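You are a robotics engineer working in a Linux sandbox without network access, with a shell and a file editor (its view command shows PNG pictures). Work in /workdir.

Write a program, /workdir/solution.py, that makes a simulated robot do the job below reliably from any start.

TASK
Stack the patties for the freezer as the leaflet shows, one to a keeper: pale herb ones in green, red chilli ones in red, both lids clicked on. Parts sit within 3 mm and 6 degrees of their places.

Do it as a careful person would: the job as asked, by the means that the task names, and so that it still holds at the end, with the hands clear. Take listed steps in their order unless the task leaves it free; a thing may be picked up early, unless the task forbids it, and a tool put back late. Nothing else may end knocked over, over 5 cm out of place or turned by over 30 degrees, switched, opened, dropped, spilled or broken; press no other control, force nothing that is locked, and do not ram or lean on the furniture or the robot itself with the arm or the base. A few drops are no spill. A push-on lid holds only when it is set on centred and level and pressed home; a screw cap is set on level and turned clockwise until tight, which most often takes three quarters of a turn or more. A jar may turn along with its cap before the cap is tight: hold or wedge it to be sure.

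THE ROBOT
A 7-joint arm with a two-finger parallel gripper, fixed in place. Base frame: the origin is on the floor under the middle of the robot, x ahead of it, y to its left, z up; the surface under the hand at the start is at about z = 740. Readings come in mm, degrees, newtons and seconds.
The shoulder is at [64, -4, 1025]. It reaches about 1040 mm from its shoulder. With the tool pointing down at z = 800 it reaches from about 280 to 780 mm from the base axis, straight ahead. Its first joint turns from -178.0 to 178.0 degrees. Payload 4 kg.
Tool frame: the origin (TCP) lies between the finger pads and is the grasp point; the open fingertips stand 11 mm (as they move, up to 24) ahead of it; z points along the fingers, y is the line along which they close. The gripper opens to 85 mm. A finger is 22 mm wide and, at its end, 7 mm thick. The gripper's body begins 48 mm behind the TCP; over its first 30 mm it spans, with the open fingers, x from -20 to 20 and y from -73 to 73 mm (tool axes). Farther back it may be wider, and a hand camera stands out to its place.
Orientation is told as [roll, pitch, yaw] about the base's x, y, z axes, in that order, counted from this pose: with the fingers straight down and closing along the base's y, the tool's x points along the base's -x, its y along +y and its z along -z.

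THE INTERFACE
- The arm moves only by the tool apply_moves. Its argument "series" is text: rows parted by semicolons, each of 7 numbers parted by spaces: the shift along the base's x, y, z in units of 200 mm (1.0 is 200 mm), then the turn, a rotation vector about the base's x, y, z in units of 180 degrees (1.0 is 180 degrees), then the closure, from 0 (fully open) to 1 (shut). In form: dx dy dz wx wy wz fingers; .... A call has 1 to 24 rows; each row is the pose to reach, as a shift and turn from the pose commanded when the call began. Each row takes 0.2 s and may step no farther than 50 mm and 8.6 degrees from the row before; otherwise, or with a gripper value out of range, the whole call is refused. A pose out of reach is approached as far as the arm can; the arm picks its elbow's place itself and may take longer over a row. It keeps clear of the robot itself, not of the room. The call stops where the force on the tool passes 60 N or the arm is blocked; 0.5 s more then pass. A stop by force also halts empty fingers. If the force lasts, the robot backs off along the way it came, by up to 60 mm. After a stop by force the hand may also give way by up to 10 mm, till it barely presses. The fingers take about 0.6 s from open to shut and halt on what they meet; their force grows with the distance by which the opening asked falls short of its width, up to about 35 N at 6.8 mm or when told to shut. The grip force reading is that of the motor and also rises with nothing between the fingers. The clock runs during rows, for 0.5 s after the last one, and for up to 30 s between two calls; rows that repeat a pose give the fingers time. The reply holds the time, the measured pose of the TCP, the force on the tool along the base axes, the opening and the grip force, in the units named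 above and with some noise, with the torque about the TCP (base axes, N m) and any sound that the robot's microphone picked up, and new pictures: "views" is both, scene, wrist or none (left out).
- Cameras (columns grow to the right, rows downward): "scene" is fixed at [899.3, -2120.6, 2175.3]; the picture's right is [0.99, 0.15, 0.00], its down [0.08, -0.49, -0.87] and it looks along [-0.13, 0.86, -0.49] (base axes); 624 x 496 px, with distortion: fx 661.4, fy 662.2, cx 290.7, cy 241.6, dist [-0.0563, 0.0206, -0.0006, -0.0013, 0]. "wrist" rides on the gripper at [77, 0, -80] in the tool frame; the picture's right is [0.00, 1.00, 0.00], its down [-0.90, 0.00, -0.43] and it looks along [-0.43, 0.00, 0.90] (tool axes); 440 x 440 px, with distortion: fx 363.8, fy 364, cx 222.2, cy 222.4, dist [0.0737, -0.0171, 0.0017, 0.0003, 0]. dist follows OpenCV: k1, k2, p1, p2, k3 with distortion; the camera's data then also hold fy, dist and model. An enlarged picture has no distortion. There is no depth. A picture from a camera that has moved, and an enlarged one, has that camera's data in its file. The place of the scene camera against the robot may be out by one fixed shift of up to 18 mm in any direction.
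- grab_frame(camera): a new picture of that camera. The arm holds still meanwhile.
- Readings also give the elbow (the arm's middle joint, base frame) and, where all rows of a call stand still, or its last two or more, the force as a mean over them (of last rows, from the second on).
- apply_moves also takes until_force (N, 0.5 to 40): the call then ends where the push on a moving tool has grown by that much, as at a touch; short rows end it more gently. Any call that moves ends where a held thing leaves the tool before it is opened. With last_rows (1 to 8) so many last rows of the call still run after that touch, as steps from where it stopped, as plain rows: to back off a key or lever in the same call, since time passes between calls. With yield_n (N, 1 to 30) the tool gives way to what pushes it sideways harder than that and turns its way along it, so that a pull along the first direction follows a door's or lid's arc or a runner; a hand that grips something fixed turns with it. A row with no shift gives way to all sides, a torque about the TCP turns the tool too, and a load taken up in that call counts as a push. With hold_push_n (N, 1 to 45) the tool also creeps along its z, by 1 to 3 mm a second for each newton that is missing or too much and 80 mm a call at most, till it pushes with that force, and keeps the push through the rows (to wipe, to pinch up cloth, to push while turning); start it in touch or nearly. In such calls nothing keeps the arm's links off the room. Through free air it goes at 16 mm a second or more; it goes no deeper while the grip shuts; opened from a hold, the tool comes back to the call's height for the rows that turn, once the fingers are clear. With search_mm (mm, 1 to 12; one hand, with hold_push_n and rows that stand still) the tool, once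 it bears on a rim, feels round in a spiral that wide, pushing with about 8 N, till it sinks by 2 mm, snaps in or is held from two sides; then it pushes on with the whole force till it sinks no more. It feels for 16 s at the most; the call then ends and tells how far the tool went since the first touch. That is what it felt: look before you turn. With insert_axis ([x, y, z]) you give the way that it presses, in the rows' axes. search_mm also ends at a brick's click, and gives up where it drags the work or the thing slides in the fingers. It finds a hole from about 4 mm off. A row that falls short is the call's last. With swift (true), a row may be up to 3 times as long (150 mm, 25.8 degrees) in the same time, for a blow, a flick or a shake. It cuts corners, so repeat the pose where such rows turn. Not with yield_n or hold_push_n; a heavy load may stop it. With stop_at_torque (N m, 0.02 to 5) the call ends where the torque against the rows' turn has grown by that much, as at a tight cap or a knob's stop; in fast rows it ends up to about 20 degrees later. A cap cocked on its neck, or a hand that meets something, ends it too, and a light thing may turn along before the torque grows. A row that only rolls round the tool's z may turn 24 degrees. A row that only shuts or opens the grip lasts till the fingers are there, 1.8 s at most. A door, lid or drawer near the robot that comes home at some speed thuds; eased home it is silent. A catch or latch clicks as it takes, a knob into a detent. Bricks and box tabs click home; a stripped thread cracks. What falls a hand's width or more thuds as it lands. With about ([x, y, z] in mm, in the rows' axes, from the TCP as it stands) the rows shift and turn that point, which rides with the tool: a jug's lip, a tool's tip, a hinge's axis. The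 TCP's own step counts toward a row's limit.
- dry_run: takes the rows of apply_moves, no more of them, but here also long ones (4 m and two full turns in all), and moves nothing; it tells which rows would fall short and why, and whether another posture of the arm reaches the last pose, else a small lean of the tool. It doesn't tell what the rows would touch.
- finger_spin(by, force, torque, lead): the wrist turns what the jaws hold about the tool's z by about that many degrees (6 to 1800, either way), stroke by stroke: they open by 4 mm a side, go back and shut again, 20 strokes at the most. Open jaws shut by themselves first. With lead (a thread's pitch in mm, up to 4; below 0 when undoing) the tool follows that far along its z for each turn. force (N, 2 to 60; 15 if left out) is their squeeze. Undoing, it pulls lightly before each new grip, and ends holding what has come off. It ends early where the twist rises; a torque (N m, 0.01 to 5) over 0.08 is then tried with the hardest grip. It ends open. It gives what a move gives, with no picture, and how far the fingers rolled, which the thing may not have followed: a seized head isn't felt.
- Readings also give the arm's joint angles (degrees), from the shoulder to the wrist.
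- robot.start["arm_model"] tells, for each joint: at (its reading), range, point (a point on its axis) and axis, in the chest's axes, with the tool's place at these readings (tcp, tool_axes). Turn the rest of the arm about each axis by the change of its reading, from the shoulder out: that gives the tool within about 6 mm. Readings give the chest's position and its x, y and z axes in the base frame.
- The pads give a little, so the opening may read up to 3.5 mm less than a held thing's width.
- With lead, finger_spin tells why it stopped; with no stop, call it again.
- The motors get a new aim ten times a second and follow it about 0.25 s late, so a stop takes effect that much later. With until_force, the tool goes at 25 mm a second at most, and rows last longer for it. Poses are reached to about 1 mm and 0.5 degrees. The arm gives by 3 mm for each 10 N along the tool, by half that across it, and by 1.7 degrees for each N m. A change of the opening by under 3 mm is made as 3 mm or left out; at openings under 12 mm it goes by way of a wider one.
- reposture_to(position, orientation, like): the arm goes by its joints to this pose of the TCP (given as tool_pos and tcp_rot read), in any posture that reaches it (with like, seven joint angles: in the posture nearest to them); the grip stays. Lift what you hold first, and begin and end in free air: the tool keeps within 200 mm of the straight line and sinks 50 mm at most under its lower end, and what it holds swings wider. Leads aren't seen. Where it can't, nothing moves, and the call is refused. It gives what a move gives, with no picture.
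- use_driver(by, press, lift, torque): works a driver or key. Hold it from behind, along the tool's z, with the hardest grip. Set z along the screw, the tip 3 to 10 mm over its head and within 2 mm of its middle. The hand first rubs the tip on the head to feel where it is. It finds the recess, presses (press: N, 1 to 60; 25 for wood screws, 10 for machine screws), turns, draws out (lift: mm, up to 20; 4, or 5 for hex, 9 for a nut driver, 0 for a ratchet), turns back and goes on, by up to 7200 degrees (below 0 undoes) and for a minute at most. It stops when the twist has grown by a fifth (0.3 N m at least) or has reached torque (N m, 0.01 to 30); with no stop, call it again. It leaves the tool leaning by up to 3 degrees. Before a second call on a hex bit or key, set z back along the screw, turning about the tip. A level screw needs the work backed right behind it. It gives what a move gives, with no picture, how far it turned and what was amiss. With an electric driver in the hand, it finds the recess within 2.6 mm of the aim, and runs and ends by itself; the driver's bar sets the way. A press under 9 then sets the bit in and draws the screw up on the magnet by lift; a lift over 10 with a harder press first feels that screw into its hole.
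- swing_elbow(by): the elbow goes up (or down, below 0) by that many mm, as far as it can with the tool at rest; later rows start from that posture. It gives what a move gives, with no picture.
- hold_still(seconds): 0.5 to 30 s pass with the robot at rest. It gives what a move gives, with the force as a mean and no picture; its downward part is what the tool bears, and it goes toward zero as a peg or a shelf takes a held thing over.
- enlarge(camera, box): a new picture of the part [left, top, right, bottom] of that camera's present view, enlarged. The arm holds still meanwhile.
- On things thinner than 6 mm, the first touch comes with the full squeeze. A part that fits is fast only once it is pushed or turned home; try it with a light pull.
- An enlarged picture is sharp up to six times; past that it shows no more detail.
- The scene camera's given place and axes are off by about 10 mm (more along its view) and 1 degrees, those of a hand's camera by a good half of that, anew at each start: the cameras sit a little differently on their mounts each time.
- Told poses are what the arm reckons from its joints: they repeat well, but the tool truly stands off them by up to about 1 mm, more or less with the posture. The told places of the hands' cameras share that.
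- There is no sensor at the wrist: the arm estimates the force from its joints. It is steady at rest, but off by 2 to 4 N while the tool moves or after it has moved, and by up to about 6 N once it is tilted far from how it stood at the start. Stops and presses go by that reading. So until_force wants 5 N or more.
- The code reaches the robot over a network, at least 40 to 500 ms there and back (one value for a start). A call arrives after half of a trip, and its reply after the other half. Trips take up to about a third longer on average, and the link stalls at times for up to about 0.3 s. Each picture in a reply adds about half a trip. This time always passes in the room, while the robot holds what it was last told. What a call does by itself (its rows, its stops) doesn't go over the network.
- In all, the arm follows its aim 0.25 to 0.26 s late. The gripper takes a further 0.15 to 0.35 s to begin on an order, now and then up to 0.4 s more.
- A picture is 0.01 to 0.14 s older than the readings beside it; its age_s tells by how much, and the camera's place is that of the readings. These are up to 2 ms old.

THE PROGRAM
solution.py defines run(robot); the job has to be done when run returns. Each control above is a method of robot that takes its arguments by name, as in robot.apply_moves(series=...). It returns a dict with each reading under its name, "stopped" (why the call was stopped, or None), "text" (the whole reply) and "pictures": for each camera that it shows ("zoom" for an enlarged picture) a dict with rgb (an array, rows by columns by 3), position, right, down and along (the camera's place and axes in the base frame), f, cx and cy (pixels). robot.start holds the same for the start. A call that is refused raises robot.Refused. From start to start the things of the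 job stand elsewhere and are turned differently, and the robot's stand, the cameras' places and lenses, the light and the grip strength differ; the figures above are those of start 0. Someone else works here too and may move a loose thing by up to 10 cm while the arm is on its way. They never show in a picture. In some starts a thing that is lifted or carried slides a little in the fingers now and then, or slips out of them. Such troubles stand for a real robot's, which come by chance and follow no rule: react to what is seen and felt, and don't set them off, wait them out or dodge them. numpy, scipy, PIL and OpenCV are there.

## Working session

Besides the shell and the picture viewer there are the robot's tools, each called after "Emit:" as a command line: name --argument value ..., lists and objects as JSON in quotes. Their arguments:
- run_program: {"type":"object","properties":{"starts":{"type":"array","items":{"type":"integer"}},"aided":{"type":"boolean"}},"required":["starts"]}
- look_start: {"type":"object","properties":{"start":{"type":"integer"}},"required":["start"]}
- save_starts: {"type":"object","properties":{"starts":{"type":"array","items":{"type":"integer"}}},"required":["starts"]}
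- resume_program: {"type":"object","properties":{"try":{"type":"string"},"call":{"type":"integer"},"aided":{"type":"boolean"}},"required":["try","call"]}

Start 0 reads:
time: 0.0
tool_pos: [410.2, 342.8, 1011.1]
tcp_rot: [0.1, 0.0, 0.1]
contact_force: [0.0, 0.0, 0.0]
ft_torque: [0.0, 0.0, 0.0]
grip_width: 85.1
finger_force: 0.0
joint angles: [43.1, 26.3, -1.8, 78.7, 0.8, 74.9, 135.2]
elbow: [200.1, 123.0, 1402.2]
chest position: [-0.0, -0.1, 1024.9]
chest axes: [[1.0, 0.0, 0.0], [0.0, 1.0, 0.0], [0.0, 0.0, 1.0]]
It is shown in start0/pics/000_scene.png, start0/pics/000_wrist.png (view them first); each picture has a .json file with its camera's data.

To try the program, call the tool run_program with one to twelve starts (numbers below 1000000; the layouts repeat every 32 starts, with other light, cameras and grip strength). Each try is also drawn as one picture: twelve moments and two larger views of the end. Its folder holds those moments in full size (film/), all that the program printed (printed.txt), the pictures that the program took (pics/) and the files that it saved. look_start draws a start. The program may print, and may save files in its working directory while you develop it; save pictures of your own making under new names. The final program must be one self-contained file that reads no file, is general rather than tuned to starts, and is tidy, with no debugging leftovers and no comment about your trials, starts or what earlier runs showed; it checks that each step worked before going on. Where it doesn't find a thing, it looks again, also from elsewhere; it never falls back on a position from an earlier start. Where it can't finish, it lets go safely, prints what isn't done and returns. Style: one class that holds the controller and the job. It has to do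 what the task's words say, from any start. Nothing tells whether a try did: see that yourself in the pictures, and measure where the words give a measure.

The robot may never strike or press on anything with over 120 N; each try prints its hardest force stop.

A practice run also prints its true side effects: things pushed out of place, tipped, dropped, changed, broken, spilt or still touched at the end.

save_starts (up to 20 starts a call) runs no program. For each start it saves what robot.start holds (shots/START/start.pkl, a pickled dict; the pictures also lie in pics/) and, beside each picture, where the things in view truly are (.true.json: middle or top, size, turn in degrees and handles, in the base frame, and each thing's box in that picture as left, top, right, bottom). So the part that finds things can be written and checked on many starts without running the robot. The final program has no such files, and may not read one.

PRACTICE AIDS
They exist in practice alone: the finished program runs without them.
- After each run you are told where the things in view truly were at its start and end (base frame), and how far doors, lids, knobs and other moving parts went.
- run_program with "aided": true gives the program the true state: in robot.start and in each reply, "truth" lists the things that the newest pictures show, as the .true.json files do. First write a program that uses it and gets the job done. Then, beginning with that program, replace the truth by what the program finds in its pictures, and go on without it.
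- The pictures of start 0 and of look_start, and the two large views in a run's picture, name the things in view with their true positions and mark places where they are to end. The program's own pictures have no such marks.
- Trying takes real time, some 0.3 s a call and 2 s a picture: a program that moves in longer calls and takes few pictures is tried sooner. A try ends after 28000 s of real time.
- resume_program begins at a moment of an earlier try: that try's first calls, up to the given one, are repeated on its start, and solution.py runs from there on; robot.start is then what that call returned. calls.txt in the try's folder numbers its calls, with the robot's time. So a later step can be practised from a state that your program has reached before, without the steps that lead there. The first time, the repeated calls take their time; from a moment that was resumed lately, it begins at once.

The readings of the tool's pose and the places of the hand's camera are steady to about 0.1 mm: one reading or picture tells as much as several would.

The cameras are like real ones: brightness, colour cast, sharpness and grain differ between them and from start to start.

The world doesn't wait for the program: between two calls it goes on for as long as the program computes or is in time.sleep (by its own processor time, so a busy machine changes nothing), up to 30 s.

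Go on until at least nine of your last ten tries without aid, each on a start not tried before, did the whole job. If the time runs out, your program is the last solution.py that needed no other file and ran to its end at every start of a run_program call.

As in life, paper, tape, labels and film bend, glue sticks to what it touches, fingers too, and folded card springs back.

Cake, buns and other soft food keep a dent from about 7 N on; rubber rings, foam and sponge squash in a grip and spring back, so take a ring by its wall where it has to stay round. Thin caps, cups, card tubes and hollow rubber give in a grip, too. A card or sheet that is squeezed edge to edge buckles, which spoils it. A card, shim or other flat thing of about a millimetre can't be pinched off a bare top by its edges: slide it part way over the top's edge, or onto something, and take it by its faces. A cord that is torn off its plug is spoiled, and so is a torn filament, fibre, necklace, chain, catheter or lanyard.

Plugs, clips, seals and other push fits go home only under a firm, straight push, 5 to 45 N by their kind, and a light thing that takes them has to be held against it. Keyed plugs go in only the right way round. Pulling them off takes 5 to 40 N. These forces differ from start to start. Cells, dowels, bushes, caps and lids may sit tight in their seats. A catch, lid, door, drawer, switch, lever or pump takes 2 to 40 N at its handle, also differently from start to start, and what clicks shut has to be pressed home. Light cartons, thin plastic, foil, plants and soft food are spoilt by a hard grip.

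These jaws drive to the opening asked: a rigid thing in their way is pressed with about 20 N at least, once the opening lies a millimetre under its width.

```bash
cd /workdir && ls -laR . | head -50 && cat start0/pics/*.json; python3 -c "import cv2, scipy, numpy; print(cv2.__version__, scipy.__version__, numpy.__version__)"; nproc; free -g
```

```text
.:
total 16
drwxr-xr-x  4 agent agent 4096 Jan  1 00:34 .
drwxr-xr-x 22 root  root  4096 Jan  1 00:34 ..
drwxr-xr-x  2 agent agent 4096 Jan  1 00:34 pics
drwxr-xr-x  3 agent agent 4096 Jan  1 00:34 start0

./pics:
total 8
drwxr-xr-x 2 agent agent 4096 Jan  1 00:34 .
drwxr-xr-x 4 agent agent 4096 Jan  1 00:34 ..

./start0:
total 12
drwxr-xr-x 3 agent agent 4096 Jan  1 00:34 .
drwxr-xr-x 4 agent agent 4096 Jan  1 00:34 ..
drwxr-xr-x 2 agent agent 4096 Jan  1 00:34 pics

./start0/pics:
total 744
drwxr-xr-x 2 agent agent   4096 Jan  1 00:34 .
drwxr-xr-x 3 agent agent   4096 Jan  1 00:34 ..
-rw-r--r-- 1 agent agent    275 Jan  1  1970 000_scene.json
-rw-r--r-- 1 agent agent 463710 Jan  1  1970 000_scene.png
-rw-r--r-- 1 agent agent    271 Jan  1  1970 000_wrist.json
-rw-r--r-- 1 agent agent 276417 Jan  1  1970 000_wrist.png
{"position": [899.3, -2120.6, 2175.3], "right": [0.9882, 0.1534, 0.0], "down": [0.0757, -0.4873, -0.87], "along": [-0.1335, 0.8597, -0.4931], "f": 661.4, "cx": 290.7, "cy": 241.6, "fy": 662.2, "dist": [-0.0563, 0.0206, -0.0006, -0.0013, 0], "model": "radial", "age_s": 0.129}{"position": [333.8, 342.9, 1091.1], "right": [-0.0017, 1.0, 0.0009], "down": [0.9024, 0.0011, 0.4311], "along": [0.4311, 0.0016, -0.9024], "f": 363.8, "cx": 222.2, "cy": 222.4, "fy": 364.0, "dist": [0.0737, -0.0171, 0.0017, 0.0003, 0], "model": "radial", "age_s": 0.124}4.12.0 1.16.1 2.3.5
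2
               total        used        free      shared  buff/cache   available
Mem:               3           0           3           0           0           3
Swap:              0           0           0
```

View /workdir/start0/pics/000_scene.png

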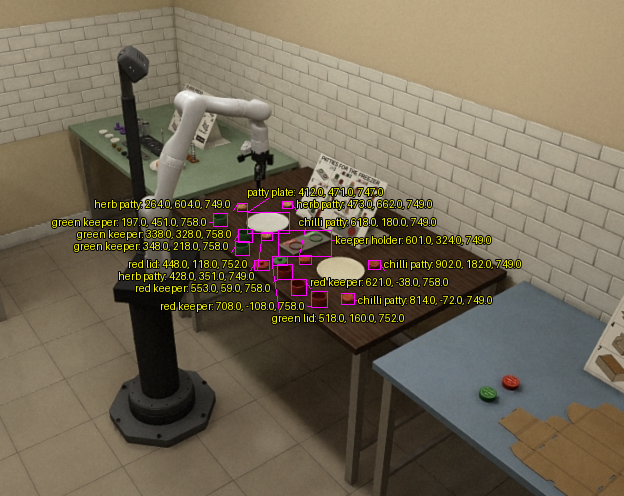

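View /workdir/start0/pics/000_wrist.png

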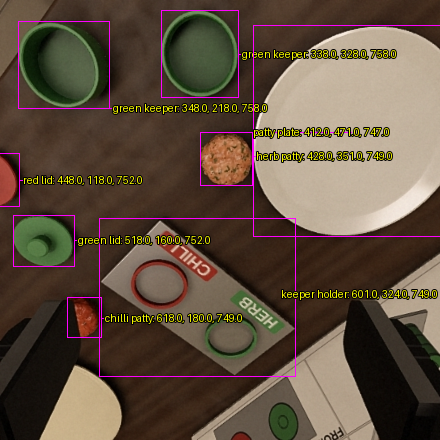

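Emit:
save_starts --starts '[0,1,2,3,4,5,6,7,8,9,10,11,12,13,14,15]'

```text
shots/0: start.pkl, pics/000_scene.true.json, pics/000_wrist.true.json
shots/1: start.pkl, pics/000_scene.true.json, pics/000_wrist.true.json
shots/2: start.pkl, pics/000_scene.true.json, pics/000_wrist.true.json
shots/3: start.pkl, pics/000_scene.true.json, pics/000_wrist.true.json
shots/4: start.pkl, pics/000_scene.true.json, pics/000_wrist.true.json
shots/5: start.pkl, pics/000_scene.true.json, pics/000_wrist.true.json
shots/6: start.pkl, pics/000_scene.true.json, pics/000_wrist.true.json
shots/7: start.pkl, pics/000_scene.true.json, pics/000_wrist.true.json
shots/8: start.pkl, pics/000_scene.true.json, pics/000_wrist.true.json
shots/9: start.pkl, pics/000_scene.true.json, pics/000_wrist.true.json
shots/10: start.pkl, pics/000_scene.true.json, pics/000_wrist.true.json
shots/11: start.pkl, pics/000_scene.true.json, pics/000_wrist.true.json
shots/12: start.pkl, pics/000_scene.true.json, pics/000_wrist.true.json
shots/13: start.pkl, pics/000_scene.true.json, pics/000_wrist.true.json
shots/14: start.pkl, pics/000_scene.true.json, pics/000_wrist.true.json
shots/15: start.pkl, pics/000_scene.true.json, pics/000_wrist.true.json
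```

Emit:
look_start --start 1

```text
time: 0.0
tool_pos: [197.4, 480.8, 982.0]
tcp_rot: [0.1, 0.1, -0.2]
contact_force: [0.0, 0.0, 0.0]
ft_torque: [0.0, 0.0, 0.0]
grip_width: 85.1
finger_force: 0.1
joint angles: [75.6, 28.7, 2.9, 80.3, -1.6, 71.0, 107.2]
elbow: [114.9, 194.0, 1394.0]
chest position: [-0.1, 0.0, 1024.9]
chest axes: [[1.0, 0.0, 0.0], [0.0, 1.0, 0.0], [0.0, 0.0, 1.0]]
pictures: runs/002_start1/pics/000_scene.png, runs/002_start1/pics/000_wrist.png
```

```bash
cd /workdir && cat shots/0/pics/000_scene.true.json; echo; cat shots/0/pics/000_wrist.true.json; echo; python3 -c "
import pickle
s=pickle.load(open('shots/0/start.pkl','rb'))
for k,v in s.items():
    if k=='pictures':
        for c,p in v.items(): print(c,{a:(b if a!='rgb' else b.shape) for a,b in p.items()})
    else: print(k,repr(v))
"; ls shots/0 shots/0/pics
```

```text
{"time_s": 0.0, "things": [{"name": "keeper holder", "centre": [601.0, 324.0, 749.0], "size": [210.0, 105.0, 18.0], "yaw": -133.0, "tilt": 0, "foot_top_z": [740.0, 758.0], "box": [278, 230, 331, 256]}, {"name": "green keeper", "centre": [338.0, 328.0, 758.0], "size": [60.0, 60.0, 36.0], "yaw": 135.0, "tilt": 0, "foot_top_z": [740.0, 776.0], "box": [238, 229, 252, 242]}, {"name": "herb patty", "centre": [473.0, 662.0, 749.0], "size": [51.0, 51.0, 19.0], "yaw": 123.0, "tilt": 0, "foot_top_z": [740.0, 759.0], "box": [282, 201, 292, 208]}, {"name": "green keeper", "centre": [348.0, 218.0, 758.0], "size": [60.0, 60.0, 36.0], "yaw": 43.0, "tilt": 0, "foot_top_z": [740.0, 776.0], "box": [235, 241, 249, 255]}, {"name": "herb patty", "centre": [264.0, 604.0, 749.0], "size": [51.0, 51.0, 19.0], "yaw": -171.0, "tilt": 0, "foot_top_z": [740.0, 759.0], "box": [237, 203, 247, 211]}, {"name": "green keeper", "centre": [197.0, 451.0, 758.0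], "size": [60.0, 60.0, 36.0], "yaw": -16.0, "tilt": 0, "foot_top_z": [740.0, 776.0], "box": [213, 213, 227, 226]}, {"name": "herb patty", "centre": [428.0, 351.0, 749.0], "size": [51.0, 51.0, 19.0], "yaw": 115.0, "tilt": 0, "foot_top_z": [740.0, 759.0], "box": [261, 232, 272, 240]}, {"name": "red keeper", "centre": [553.0, 59.0, 758.0], "size": [60.0, 60.0, 36.0], "yaw": 141.0, "tilt": 0, "foot_top_z": [740.0, 776.0], "box": [277, 264, 292, 279]}, {"name": "chilli patty", "centre": [902.0, 182.0, 749.0], "size": [51.0, 51.0, 19.0], "yaw": 114.0, "tilt": 0, "foot_top_z": [740.0, 759.0], "box": [368, 260, 380, 269]}, {"name": "red keeper", "centre": [621.0, -38.0, 758.0], "size": [60.0, 60.0, 36.0], "yaw": 14.0, "tilt": 0, "foot_top_z": [740.0, 776.0], "box": [291, 279, 306, 295]}, {"name": "chilli patty", "centre": [814.0, -72.0, 749.0], "size": [51.0, 51.0, 19.0], "yaw": -174.0, "tilt": 0, "foot_top_z": [740.0, 759.0], "box": [341, 293, 354, 304]}, {"name": "red keeper", "centre": [708.0, -108.0, 758.0], "size": [60.0, 60.0, 36.0], "yaw": -156.0, "tilt": 0, "foot_top_z": [740.0, 776.0], "box": [311, 291, 327, 307]}, {"name": "chilli patty", "centre": [618.0, 180.0, 749.0], "size": [51.0, 51.0, 19.0], "yaw": 158.0, "tilt": 0, "foot_top_z": [740.0, 759.0], "box": [299, 255, 311, 264]}, {"name": "green lid", "centre": [518.0, 160.0, 752.0], "size": [60.0, 60.0, 24.0], "yaw": 45.0, "tilt": 0, "foot_top_z": [740.0, 764.0], "box": [272, 256, 287, 265]}, {"name": "red lid", "centre": [448.0, 118.0, 752.0], "size": [60.0, 60.0, 24.0], "yaw": 139.0, "tilt": 0, "foot_top_z": [740.0, 764.0], "box": [254, 260, 269, 270]}, {"name": "patty plate", "centre": [412.0, 471.0, 747.0], "size": [190.0, 190.0, 14.0], "yaw": 138.0, "tilt": 0, "foot_top_z": [740.0, 753.0], "box": [247, 212, 289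, 233]}]}
{"time_s": 0.0, "things": [{"name": "keeper holder", "centre": [601.0, 324.0, 749.0], "size": [210.0, 105.0, 18.0], "yaw": -133.0, "tilt": 0, "foot_top_z": [740.0, 758.0], "box": [99, 218, 295, 376]}, {"name": "green keeper", "centre": [338.0, 328.0, 758.0], "size": [60.0, 60.0, 36.0], "yaw": 135.0, "tilt": 0, "foot_top_z": [740.0, 776.0], "box": [161, 10, 238, 97]}, {"name": "herb patty", "centre": [473.0, 662.0, 749.0], "size": [51.0, 51.0, 19.0], "yaw": 123.0, "tilt": 0, "foot_top_z": [740.0, 759.0]}, {"name": "green keeper", "centre": [348.0, 218.0, 758.0], "size": [60.0, 60.0, 36.0], "yaw": 43.0, "tilt": 0, "foot_top_z": [740.0, 776.0], "box": [18, 21, 109, 108]}, {"name": "herb patty", "centre": [264.0, 604.0, 749.0], "size": [51.0, 51.0, 19.0], "yaw": -171.0, "tilt": 0, "foot_top_z": [740.0, 759.0]}, {"name": "green keeper", "centre": [197.0, 451.0, 758.0], "size": [60.0, 60.0, 36.0], "yaw": -16.0, "tilt": 0, "foot_top_z": [740.0, 776.0]}, {"name": "herb patty", "centre": [428.0, 351.0, 749.0], "size": [51.0, 51.0, 19.0], "yaw": 115.0, "tilt": 0, "foot_top_z": [740.0, 759.0], "box": [200, 132, 252, 185]}, {"name": "red keeper", "centre": [553.0, 59.0, 758.0], "size": [60.0, 60.0, 36.0], "yaw": 141.0, "tilt": 0, "foot_top_z": [740.0, 776.0]}, {"name": "chilli patty", "centre": [902.0, 182.0, 749.0], "size": [51.0, 51.0, 19.0], "yaw": 114.0, "tilt": 0, "foot_top_z": [740.0, 759.0]}, {"name": "red keeper", "centre": [621.0, -38.0, 758.0], "size": [60.0, 60.0, 36.0], "yaw": 14.0, "tilt": 0, "foot_top_z": [740.0, 776.0]}, {"name": "chilli patty", "centre": [814.0, -72.0, 749.0], "size": [51.0, 51.0, 19.0], "yaw": -174.0, "tilt": 0, "foot_top_z": [740.0, 759.0]}, {"name": "red keeper", "centre": [708.0, -108.0, 758.0], "size": [60.0, 60.0, 36.0], "yaw": -156.0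, "tilt": 0, "foot_top_z": [740.0, 776.0]}, {"name": "chilli patty", "centre": [618.0, 180.0, 749.0], "size": [51.0, 51.0, 19.0], "yaw": 158.0, "tilt": 0, "foot_top_z": [740.0, 759.0], "box": [67, 297, 101, 337]}, {"name": "green lid", "centre": [518.0, 160.0, 752.0], "size": [60.0, 60.0, 24.0], "yaw": 45.0, "tilt": 0, "foot_top_z": [740.0, 764.0], "box": [13, 215, 74, 266]}, {"name": "red lid", "centre": [448.0, 118.0, 752.0], "size": [60.0, 60.0, 24.0], "yaw": 139.0, "tilt": 0, "foot_top_z": [740.0, 764.0], "box": [-1, 153, 19, 206]}, {"name": "patty plate", "centre": [412.0, 471.0, 747.0], "size": [190.0, 190.0, 14.0], "yaw": 138.0, "tilt": 0, "foot_top_z": [740.0, 753.0], "box": [253, 25, 449, 236]}]}
stopped None
text 'time: 0.0\ntool_pos: [410.2, 342.8, 1011.1]\ntcp_rot: [0.1, 0.0, 0.1]\ncontact_force: [0.0, 0.0, 0.0]\nft_torque: [0.0, 0.0, 0.0]\ngrip_width: 85.1\nfinger_force: 0.0\njoint angles: [43.1, 26.3, -1.8, 78.7, 0.8, 74.9, 135.2]\nelbow: [200.1, 123.0, 1402.2]\nchest position: [-0.0, -0.1, 1024.9]\nchest axes: [[1.0, 0.0, 0.0], [0.0, 1.0, 0.0], [0.0, 0.0, 1.0]]'
time 0.0
tool_pos [410.2, 342.8, 1011.1]
tcp_rot [0.1, 0.0, 0.1]
contact_force [0.0, 0.0, 0.0]
ft_torque [0.0, 0.0, 0.0]
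grip_width 85.1
finger_force 0.0
joint angles [43.1, 26.3, -1.8, 78.7, 0.8, 74.9, 135.2]
elbow [200.1, 123.0, 1402.2]
chest position [-0.0, -0.1, 1024.9]
chest axes [[1.0, 0.0, 0.0], [0.0, 1.0, 0.0], [0.0, 0.0, 1.0]]
scene {'position': array([  899.3, -2120.6,  2175.3]), 'right': array([0.9882, 0.1534, 0.    ]), 'down': array([ 0.0757, -0.4873, -0.87  ]), 'along': array([-0.1335,  0.8597, -0.4931]), 'f': 661.4, 'cx': 290.7, 'cy': 241.6, 'fy': 662.2, 'dist': array([-0.0563,  0.0206, -0.0006, -0.0013,  0.    ]), 'model': 'radial', 'age_s': 0.129, 'rgb': (496, 624, 3)}
wrist {'position': array([ 333.8,  342.9, 1091.1]), 'right': array([-1.7e-03,  1.0e+00,  9.0e-04]), 'down': array([0.9024, 0.0011, 0.4311]), 'along': array([ 0.4311,  0.0016, -0.9024]), 'f': 363.8, 'cx': 222.2, 'cy': 222.4, 'fy': 364.0, 'dist': array([ 0.0737, -0.0171,  0.0017,  0.0003,  0.    ]), 'model': 'radial', 'age_s': 0.124, 'rgb': (440, 440, 3)}
arm_model {'at': [43.1, 26.29, -1.76, 78.72, 0.76, 74.91, 135.21], 'range': [[-175.0, 175.0], [-126.0, 126.0], [-175.0, 175.0], [2.0, 145.0], [-175.0, 175.0], [-117.0, 117.0], [-175.0, 175.0]], 'point': [[60.0, 0.0, -128.4], [63.7, -3.9, 0.0], [136.1, 55.1, 188.6], [199.6, 123.3, 377.3], [337.8, 269.9, 323.4], [410.1, 342.3, 296.0], [410.1, 342.6, 128.6]], 'axis': [[0.0, 0.0, 1.0], [-0.6833, 0.7301, 0.0], [-0.3234, -0.3027, -0.8965], [-0.7031, 0.711, 0.0136], [-0.6843, -0.6817, 0.2589], [-0.7056, 0.7086, 0.0007], [-0.0005, -0.0015, 1.0]], 'slides': [False, False, False, False, False, False, False], 'tcp': [410.2, 342.9, -13.5], 'tool_axes': [[-1.0, -0.0015, -0.0005], [-0.0015, 1.0, 0.0015], [0.0005, 0.0015, -1.0]]}
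shots/0:
pics
start.pkl

shots/0/pics:
000_scene.json
000_scene.png
000_scene.true.json
000_wrist.json
000_wrist.png
000_wrist.true.json
```

View /workdir/runs/002_start1/pics/000_scene.png

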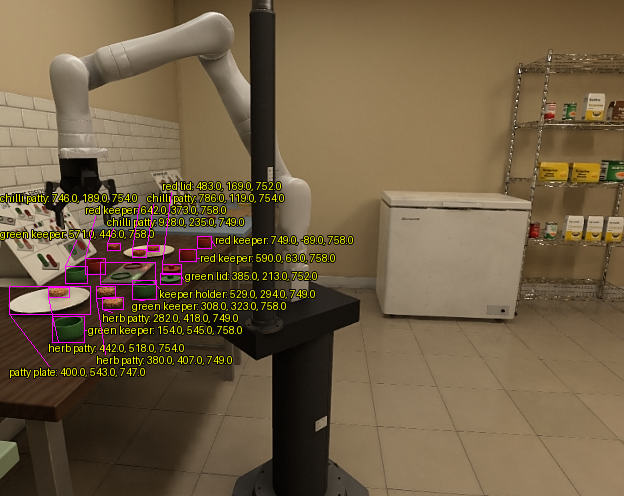

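```bash
cd /workdir && mkdir -p dev && cat > dev/sheet.py <<'E'
import cv2, numpy as np, sys
def sheet(files, out, cols, size=None):
    ims=[cv2.imread(f) for f in files]
    if size is None: size=(ims[0].shape[1],ims[0].shape[0])
    ims=[cv2.resize(i,size,interpolation=cv2.INTER_AREA if i.shape[1]>size[0] else cv2.INTER_CUBIC) for i in ims]
    for i,f in zip(ims,files): cv2.putText(i,f[-34:],(2,12),0,0.4,(0,255,255),1)
    while len(ims)%cols: ims.append(np.zeros_like(ims[0]))
    cv2.imwrite(out,np.vstack([np.hstack(ims[i:i+cols]) for i in range(0,len(ims),cols)]))
if __name__=='__main__':
    sheet(sys.argv[3:],sys.argv[1],int(sys.argv[2]))
E
python3 dev/sheet.py dev/s.png 3 $(for i in 0 2 3 4 5 6 7 8 9; do echo shots/$i/pics/000_scene.png; done)
python3 dev/sheet.py dev/w.png 4 $(for i in $(seq 0 15); do echo shots/$i/pics/000_wrist.png; done)
python3 - <<'E'
import json,pickle
for i in range(16):
    s=pickle.load(open(f'shots/{i}/start.pkl','rb'))
    t=json.load(open(f'shots/{i}/pics/000_scene.true.json'))['things']
    print(i,s['tool_pos'],s['tcp_rot'],s['joint angles'],s['chest position'],s['pictures']['scene']['position'],s['pictures']['scene']['rgb'].shape,s['pictures']['wrist']['rgb'].shape,s['pictures']['wrist']['f'])
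    print('   ',[(x['name'],*map(int,x['centre'])) for x in t])
    print('   ',set((x['name'],*x['size']) for x in t), [x['yaw'] for x in t if 'holder' in x['name']])
E
```

```text
0 [410.2, 342.8, 1011.1] [0.1, 0.0, 0.1] [43.1, 26.3, -1.8, 78.7, 0.8, 74.9, 135.2] [-0.0, -0.1, 1024.9] [  899.3 -2120.6  2175.3] (496, 624, 3) (440, 440, 3) 363.8
    [('keeper holder', 601, 324, 749), ('green keeper', 338, 328, 758), ('herb patty', 473, 662, 749), ('green keeper', 348, 218, 758), ('herb patty', 264, 604, 749), ('green keeper', 197, 451, 758), ('herb patty', 428, 351, 749), ('red keeper', 553, 59, 758), ('chilli patty', 902, 182, 749), ('red keeper', 621, -38, 758), ('chilli patty', 814, -72, 749), ('red keeper', 708, -108, 758), ('chilli patty', 618, 180, 749), ('green lid', 518, 160, 752), ('red lid', 448, 118, 752), ('patty plate', 412, 471, 747)]
    {('red lid', 60.0, 60.0, 24.0), ('red keeper', 60.0, 60.0, 36.0), ('green lid', 60.0, 60.0, 24.0), ('patty plate', 190.0, 190.0, 14.0), ('keeper holder', 210.0, 105.0, 18.0), ('green keeper', 60.0, 60.0, 36.0), ('herb patty', 51.0, 51.0, 19.0), ('chilli patty', 51.0, 51.0, 19.0)} [-133.0]
1 [197.4, 480.8, 982.0] [0.1, 0.1, -0.2] [75.6, 28.7, 2.9, 80.3, -1.6, 71.0, 107.2] [-0.1, 0.0, 1024.9] [-780.4  679.9 1139. ] (496, 624, 3) (440, 440, 3) 363.8
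    [('keeper holder', 529, 294, 749), ('green keeper', 308, 323, 758), ('herb patty', 282, 418, 749), ('green keeper', 571, 446, 758), ('herb patty', 442, 518, 754), ('green keeper', 154, 545, 758), ('herb patty', 380, 407, 749), ('red keeper', 590, 63, 758), ('chilli patty', 928, 235, 749), ('red keeper', 642, 373, 758), ('chilli patty', 786, 119, 754), ('red keeper', 749, -89, 758), ('chilli patty', 746, 189, 754), ('green lid', 385, 213, 752), ('red lid', 483, 169, 752), ('patty plate', 400, 543, 747)]
    {('red lid', 60.0, 60.0, 24.0), ('red keeper', 60.0, 60.0, 36.0), ('green lid', 60.0, 60.0, 24.0), ('patty plate', 190.0, 190.0, 14.0), ('keeper holder', 210.0, 105.0, 18.0), ('green keeper', 60.0, 60.0, 36.0), ('herb patty', 51.0, 51.0, 19.0), ('chilli patty', 51.0, 51.0, 19.0)} [-37.0]
2 [341.7, 308.0, 1080.3] [0.0, 0.0, 0.0] [45.2, 14.7, -2.9, 83.1, 0.7, 82.3, 131.9] [0.1, -0.1, 1024.8] [-938.9  438.4 2141.2] (496, 624, 3) (440, 440, 3) 363.8
    [('keeper holder', 470, 351, 749), ('green keeper', 233, 305, 758), ('herb patty', 122, 504, 749), ('green keeper', 205, 407, 758), ('herb patty', 339, 499, 754), ('green keeper', 128, 348, 758), ('herb patty', 410, 691, 749), ('red keeper', 425, 111, 758), ('chilli patty', 504, 164, 749), ('red keeper', 539, 19, 758), ('chilli patty', 798, 210, 749), ('chilli patty', 745, -13, 749), ('green lid', 393, 239, 752), ('red lid', 289, 184, 752), ('patty plate', 297, 523, 747)]
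    {('red lid', 60.0, 60.0, 24.0), ('red keeper', 60.0, 60.0, 36.0), ('green lid', 60.0, 60.0, 24.0), ('patty plate', 190.0, 190.0, 14.0), ('keeper holder', 210.0, 105.0, 18.0), ('green keeper', 60.0, 60.0, 36.0), ('herb patty', 51.0, 51.0, 19.0), ('chilli patty', 51.0, 51.0, 19.0)} [-48.0]
3 [452.8, 199.4, 1010.5] [0.0, 0.0, 0.0] [3.0, 23.7, -34.9, 87.9, 13.9, 72.8, 140.2] [0.2, 0.2, 1024.9] [-479.8 1078.6 2049.7] (496, 624, 3) (440, 440, 3) 363.8
    [('keeper holder', 493, -50, 749), ('green keeper', 375, 11, 758), ('herb patty', 342, 155, 749), ('green keeper', 602, 39, 758), ('herb patty', 568, 379, 749), ('green keeper', 342, 313, 758), ('herb patty', 656, 237, 749), ('red keeper', 358, -189, 758), ('red keeper', 329, -291, 758), ('chilli patty', 597, -46, 749), ('red keeper', 382, -376, 758), ('green lid', 328, -81, 752), ('red lid', 613, -165, 752), ('patty plate', 530, 210, 747)]
    {('red lid', 60.0, 60.0, 24.0), ('red keeper', 60.0, 60.0, 36.0), ('green lid', 60.0, 60.0, 24.0), ('patty plate', 190.0, 190.0, 14.0), ('keeper holder', 210.0, 105.0, 18.0), ('green keeper', 60.0, 60.0, 36.0), ('herb patty', 51.0, 51.0, 19.0), ('chilli patty', 51.0, 51.0, 19.0)} [-90.0]
4 [356.7, 235.3, 992.9] [0.0, 0.0, 0.0] [23.3, 13.9, -18.6, 101.6, 4.9, 65.2, 136.6] [0.1, -0.1, 1024.7] [-198.4  404.4 1981.7] (496, 624, 3) (440, 440, 3) 363.8
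    [('keeper holder', 591, 236, 749), ('green keeper', 395, 257, 758), ('herb patty', 303, 534, 749), ('green keeper', 316, 320, 758), ('herb patty', 521, 500, 755), ('green keeper', 216, 484, 758), ('herb patty', 449, 410, 755), ('red keeper', 615, 49, 758), ('chilli patty', 775, 222, 749), ('red keeper', 675, -13, 758), ('chilli patty', 910, 162, 749), ('red keeper', 793, -120, 758), ('chilli patty', 635, 357, 749), ('green lid', 465, 180, 752), ('red lid', 537, 95, 752), ('patty plate', 482, 458, 747)]
    {('red lid', 60.0, 60.0, 24.0), ('red keeper', 60.0, 60.0, 36.0), ('green lid', 60.0, 60.0, 24.0), ('patty plate', 190.0, 190.0, 14.0), ('keeper holder', 210.0, 105.0, 18.0), ('green keeper', 60.0, 60.0, 36.0), ('herb patty', 51.0, 51.0, 19.0), ('chilli patty', 51.0, 51.0, 19.0)} [-37.0]
5 [335.5, 314.2, 1042.5] [0.0, 0.1, 0.0] [46.6, 15.7, -2.5, 88.7, 0.6, 75.6, 130.8] [0.0, -0.0, 1024.7] [-329.6  292.4 2146.5] (496, 624, 3) (440, 440, 3) 363.8
    [('keeper holder', 624, 305, 749), ('green keeper', 443, 341, 758), ('herb patty', 498, 525, 754), ('green keeper', 380, 277, 758), ('herb patty', 415, 634, 749), ('green keeper', 344, 374, 758), ('herb patty', 284, 561, 749), ('chilli patty', 797, 281, 749), ('red keeper', 909, -82, 758), ('chilli patty', 955, 26, 749), ('red keeper', 779, -43, 758), ('chilli patty', 710, 7, 749), ('green lid', 469, 216, 752), ('red lid', 567, 153, 752), ('patty plate', 508, 502, 747)]
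    {('red lid', 60.0, 60.0, 24.0), ('red keeper', 60.0, 60.0, 36.0), ('green lid', 60.0, 60.0, 24.0), ('patty plate', 190.0, 190.0, 14.0), ('keeper holder', 210.0, 105.0, 18.0), ('green keeper', 60.0, 60.0, 36.0), ('herb patty', 51.0, 51.0, 19.0), ('chilli patty', 51.0, 51.0, 19.0)} [135.0]
6 [146.3, 393.7, 1059.6] [0.0, 0.0, 0.0] [77.5, 13.1, 0.1, 88.9, 0.0, 78.0, 102.6] [0.1, -0.0, 1024.8] [-659.5  752.3 1898.7] (496, 624, 3) (440, 440, 3) 363.8
    [('keeper holder', 566, 326, 749), ('green keeper', 368, 314, 758), ('herb patty', 269, 654, 749), ('green keeper', 284, 349, 758), ('herb patty', 467, 510, 754), ('green keeper', 263, 491, 758), ('herb patty', 618, 448, 749), ('red keeper', 732, 254, 758), ('red keeper', 612, 108, 758), ('chilli patty', 875, 238, 749), ('red keeper', 804, -116, 758), ('chilli patty', 708, -28, 749), ('green lid', 459, 266, 752), ('red lid', 663, 201, 752), ('patty plate', 424, 535, 747)]
    {('red lid', 60.0, 60.0, 24.0), ('red keeper', 60.0, 60.0, 36.0), ('green lid', 60.0, 60.0, 24.0), ('patty plate', 190.0, 190.0, 14.0), ('keeper holder', 210.0, 105.0, 18.0), ('green keeper', 60.0, 60.0, 36.0), ('herb patty', 51.0, 51.0, 19.0), ('chilli patty', 51.0, 51.0, 19.0)} [-46.0]
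7 [538.1, -11.1, 1030.3] [0.0, 0.0, 0.0] [-37.0, 39.6, -68.8, 77.2, 36.5, 87.0, 151.4] [-0.0, -0.1, 1024.8] [-420.   343.1 1774. ] (496, 624, 3) (440, 440, 3) 363.8
    [('keeper holder', 596, 242, 749), ('green keeper', 403, 262, 758), ('herb patty', 413, 424, 754), ('green keeper', 333, 321, 758), ('herb patty', 450, 512, 754), ('green keeper', 348, 191, 758), ('herb patty', 607, 385, 749), ('red keeper', 712, 296, 758), ('red keeper', 654, 8, 758), ('chilli patty', 912, -16, 749), ('red keeper', 702, -132, 758), ('chilli patty', 770, -85, 749), ('green lid', 490, 135, 752), ('red lid', 586, 90, 752), ('patty plate', 806, 85, 747)]
    {('red lid', 60.0, 60.0, 24.0), ('red keeper', 60.0, 60.0, 36.0), ('green lid', 60.0, 60.0, 24.0), ('patty plate', 190.0, 190.0, 14.0), ('keeper holder', 210.0, 105.0, 18.0), ('green keeper', 60.0, 60.0, 36.0), ('herb patty', 51.0, 51.0, 19.0), ('chilli patty', 51.0, 51.0, 19.0)} [-45.0]
8 [472.6, -3.0, 1081.2] [0.1, -0.1, 0.1] [51.6, 34.8, 92.6, 85.6, -35.1, 95.1, -141.9] [0.1, -0.0, 1024.9] [  601.9 -2113.3  2196.9] (496, 624, 3) (440, 440, 3) 363.8
    [('keeper holder', 593, 288, 749), ('green keeper', 378, 257, 758), ('herb patty', 391, 551, 754), ('green keeper', 328, 335, 758), ('herb patty', 548, 473, 749), ('green keeper', 203, 408, 758), ('herb patty', 257, 463, 749), ('red keeper', 627, 20, 758), ('chilli patty', 500, 76, 749), ('red keeper', 664, -111, 758), ('chilli patty', 919, 147, 749), ('red keeper', 715, -41, 758), ('chilli patty', 927, 38, 749), ('green lid', 475, 221, 752), ('red lid', 582, 131, 752)]
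    {('red lid', 60.0, 60.0, 24.0), ('red keeper', 60.0, 60.0, 36.0), ('green lid', 60.0, 60.0, 24.0), ('keeper holder', 210.0, 105.0, 18.0), ('green keeper', 60.0, 60.0, 36.0), ('herb patty', 51.0, 51.0, 19.0), ('chilli patty', 51.0, 51.0, 19.0)} [-51.0]
9 [73.8, 453.7, 1011.6] [0.0, 0.0, 0.0] [86.1, 21.6, -2.9, 86.0, 1.1, 72.5, 90.9] [0.1, 0.0, 1024.9] [-946.4  977.  1191.8] (496, 624, 3) (440, 440, 3) 363.8
    [('keeper holder', 458, 347, 749), ('green keeper', 567, 410, 758), ('herb patty', 322, 441, 749), ('green keeper', 507, 489, 758), ('herb patty', 324, 620, 754), ('green keeper', 314, 299, 758), ('herb patty', 109, 638, 749), ('red keeper', 403, 222, 758), ('chilli patty', 648, -15, 749), ('red keeper', 570, 119, 758), ('chilli patty', 825, 197, 749), ('red keeper', 467, 103, 758), ('chilli patty', 612, 214, 754), ('green lid', 146, 468, 752), ('red lid', 233, 403, 752), ('patty plate', 305, 588, 747)]
    {('red lid', 60.0, 60.0, 24.0), ('red keeper', 60.0, 60.0, 36.0), ('green lid', 60.0, 60.0, 24.0), ('patty plate', 190.0, 190.0, 14.0), ('keeper holder', 210.0, 105.0, 18.0), ('green keeper', 60.0, 60.0, 36.0), ('herb patty', 51.0, 51.0, 19.0), ('chilli patty', 51.0, 51.0, 19.0)} [-43.0]
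10 [523.9, -143.9, 994.9] [0.0, 0.1, 0.0] [9.6, 30.3, 44.0, 82.8, -21.2, 75.4, -144.1] [-0.2, -0.1, 1024.8] [   9.   626.8 1862.9] (496, 624, 3) (440, 440, 3) 363.8
    [('keeper holder', 469, -177, 749), ('green keeper', 385, -12, 758), ('herb patty', 371, 251, 749), ('green keeper', 328, 78, 758), ('herb patty', 611, 139, 756), ('green keeper', 294, -21, 758), ('herb patty', 592, -19, 749), ('red keeper', 331, -297, 758), ('chilli patty', 614, -125, 749), ('red keeper', 365, -398, 758), ('chilli patty', 468, -578, 749), ('chilli patty', 485, -417, 754), ('green lid', 333, -99, 752), ('red lid', 320, -186, 752), ('leaflet', 814, -130, 873), ('patty plate', 521, -398, 747)]
    {('leaflet', 420.0, 193.0, 265.0), ('red lid', 60.0, 60.0, 24.0), ('red keeper', 60.0, 60.0, 36.0), ('green lid', 60.0, 60.0, 24.0), ('patty plate', 190.0, 190.0, 14.0), ('keeper holder', 210.0, 105.0, 18.0), ('green keeper', 60.0, 60.0, 36.0), ('herb patty', 51.0, 51.0, 19.0), ('chilli patty', 51.0, 51.0, 19.0)} [-88.0]
11 [450.5, 304.6, 1059.6] [0.0, 0.1, 0.0] [34.5, 26.0, -5.4, 70.4, 2.3, 83.7, 140.3] [-0.0, 0.0, 1024.8] [-590.5  900.7 1802. ] (496, 624, 3) (440, 440, 3) 363.8
    [('keeper holder', 565, 304, 749), ('green keeper', 350, 326, 758), ('herb patty', 242, 644, 749), ('green keeper', 285, 423, 758), ('herb patty', 318, 687, 749), ('green keeper', 233, 513, 758), ('herb patty', 117, 544, 749), ('red keeper', 733, -56, 758), ('chilli patty', 600, 429, 749), ('red keeper', 671, 41, 758), ('chilli patty', 878, 279, 749), ('red keeper', 929, 70, 758), ('chilli patty', 544, 123, 749), ('green lid', 429, 263, 752), ('red lid', 454, 171, 752), ('patty plate', 403, 559, 747)]
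    {('red lid', 60.0, 60.0, 24.0), ('red keeper', 60.0, 60.0, 36.0), ('green lid', 60.0, 60.0, 24.0), ('patty plate', 190.0, 190.0, 14.0), ('keeper holder', 210.0, 105.0, 18.0), ('green keeper', 60.0, 60.0, 36.0), ('herb patty', 51.0, 51.0, 19.0), ('chilli patty', 51.0, 51.0, 19.0)} [-44.0]
12 [111.0, 445.9, 1044.7] [-0.1, 0.0, 0.0] [83.4, 19.7, 0.0, 82.5, 0.0, 77.8, 96.6] [-0.1, 0.0, 1024.7] [-1210.8   941.6  2029.9] (496, 624, 3) (440, 440, 3) 363.8
    [('keeper holder', 552, 377, 749), ('green keeper', 332, 403, 758), ('herb patty', 127, 468, 749), ('green keeper', 220, 527, 758), ('herb patty', 304, 757, 749), ('green keeper', 244, 675, 758), ('herb patty', 349, 565, 755), ('red keeper', 510, 157, 758), ('chilli patty', 857, 259, 749), ('red keeper', 712, 13, 758), ('red keeper', 652, 104, 758), ('chilli patty', 850, 112, 749), ('green lid', 371, 318, 752), ('red lid', 459, 273, 752), ('patty plate', 407, 576, 747)]
    {('red lid', 60.0, 60.0, 24.0), ('red keeper', 60.0, 60.0, 36.0), ('green lid', 60.0, 60.0, 24.0), ('patty plate', 190.0, 190.0, 14.0), ('keeper holder', 210.0, 105.0, 18.0), ('green keeper', 60.0, 60.0, 36.0), ('herb patty', 51.0, 51.0, 19.0), ('chilli patty', 51.0, 51.0, 19.0)} [-34.0]
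13 [415.7, 251.2, 1083.6] [0.0, 0.0, 0.0] [26.6, 17.6, -12.1, 78.9, 3.6, 83.9, 141.5] [0.0, 0.0, 1024.9] [-579.4 1506.1 2292.4] (496, 624, 3) (440, 440, 3) 363.8
    [('keeper holder', 461, 60, 749), ('green keeper', 573, 102, 758), ('herb patty', 608, 467, 749), ('green keeper', 371, 322, 758), ('herb patty', 531, 292, 754), ('green keeper', 407, 472, 758), ('herb patty', 487, 504, 749), ('red keeper', 325, -106, 758), ('chilli patty', 292, -315, 749), ('red keeper', 621, 2, 758), ('chilli patty', 490, -227, 754), ('red keeper', 363, -225, 758), ('chilli patty', 687, -292, 749), ('green lid', 382, 230, 752), ('red lid', 337, 42, 752), ('patty plate', 550, 301, 747)]
    {('red lid', 60.0, 60.0, 24.0), ('red keeper', 60.0, 60.0, 36.0), ('green lid', 60.0, 60.0, 24.0), ('patty plate', 190.0, 190.0, 14.0), ('keeper holder', 210.0, 105.0, 18.0), ('green keeper', 60.0, 60.0, 36.0), ('herb patty', 51.0, 51.0, 19.0), ('chilli patty', 51.0, 51.0, 19.0)} [-94.0]
14 [459.4, -3.9, 1017.4] [0.0, 0.0, -0.1] [125.7, -43.0, 86.3, 97.0, 42.9, 87.4, 136.8] [0.1, 0.1, 1024.8] [  421.7 -2082.1  2310.4] (496, 624, 3) (440, 440, 3) 363.8
    [('keeper holder', 551, 237, 749), ('green keeper', 334, 196, 758), ('herb patty', 416, 356, 755), ('green keeper', 288, 288, 758), ('herb patty', 591, 362, 749), ('green keeper', 168, 458, 758), ('herb patty', 367, 570, 749), ('red keeper', 703, 242, 758), ('chilli patty', 888, 190, 749), ('red keeper', 638, -85, 758), ('chilli patty', 682, -164, 749), ('red keeper', 824, -130, 758), ('chilli patty', 777, 76, 754), ('green lid', 458, 149, 752), ('red lid', 535, 76, 752), ('patty plate', 768, 43, 747)]
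    {('red lid', 60.0, 60.0, 24.0), ('red keeper', 60.0, 60.0, 36.0), ('green lid', 60.0, 60.0, 24.0), ('patty plate', 190.0, 190.0, 14.0), ('keeper holder', 210.0, 105.0, 18.0), ('green keeper', 60.0, 60.0, 36.0), ('herb patty', 51.0, 51.0, 19.0), ('chilli patty', 51.0, 51.0, 19.0)} [-45.0]
15 [380.5, 262.2, 1068.0] [0.0, 0.0, 0.0] [28.1, 15.1, -14.7, 85.3, 3.8, 80.0, 137.1] [-0.0, -0.1, 1024.6] [  482.5 -1911.3  2285.5] (496, 624, 3) (440, 440, 3) 363.8
    [('keeper holder', 597, 439, 749), ('green keeper', 438, 368, 758), ('herb patty', 431, 534, 754), ('green keeper', 328, 415, 758), ('herb patty', 292, 619, 749), ('green keeper', 235, 532, 758), ('herb patty', 381, 480, 749), ('red keeper', 640, 141, 758), ('chilli patty', 896, 155, 754), ('red keeper', 661, 36, 758), ('chilli patty', 680, 328, 749), ('red keeper', 748, -18, 758), ('chilli patty', 550, 160, 749), ('green lid', 497, 296, 752), ('red lid', 605, 236, 752), ('patty plate', 474, 559, 747)]
    {('red lid', 60.0, 60.0, 24.0), ('red keeper', 60.0, 60.0, 36.0), ('green lid', 60.0, 60.0, 24.0), ('patty plate', 190.0, 190.0, 14.0), ('keeper holder', 210.0, 105.0, 18.0), ('green keeper', 60.0, 60.0, 36.0), ('herb patty', 51.0, 51.0, 19.0), ('chilli patty', 51.0, 51.0, 19.0)} [41.0]
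```

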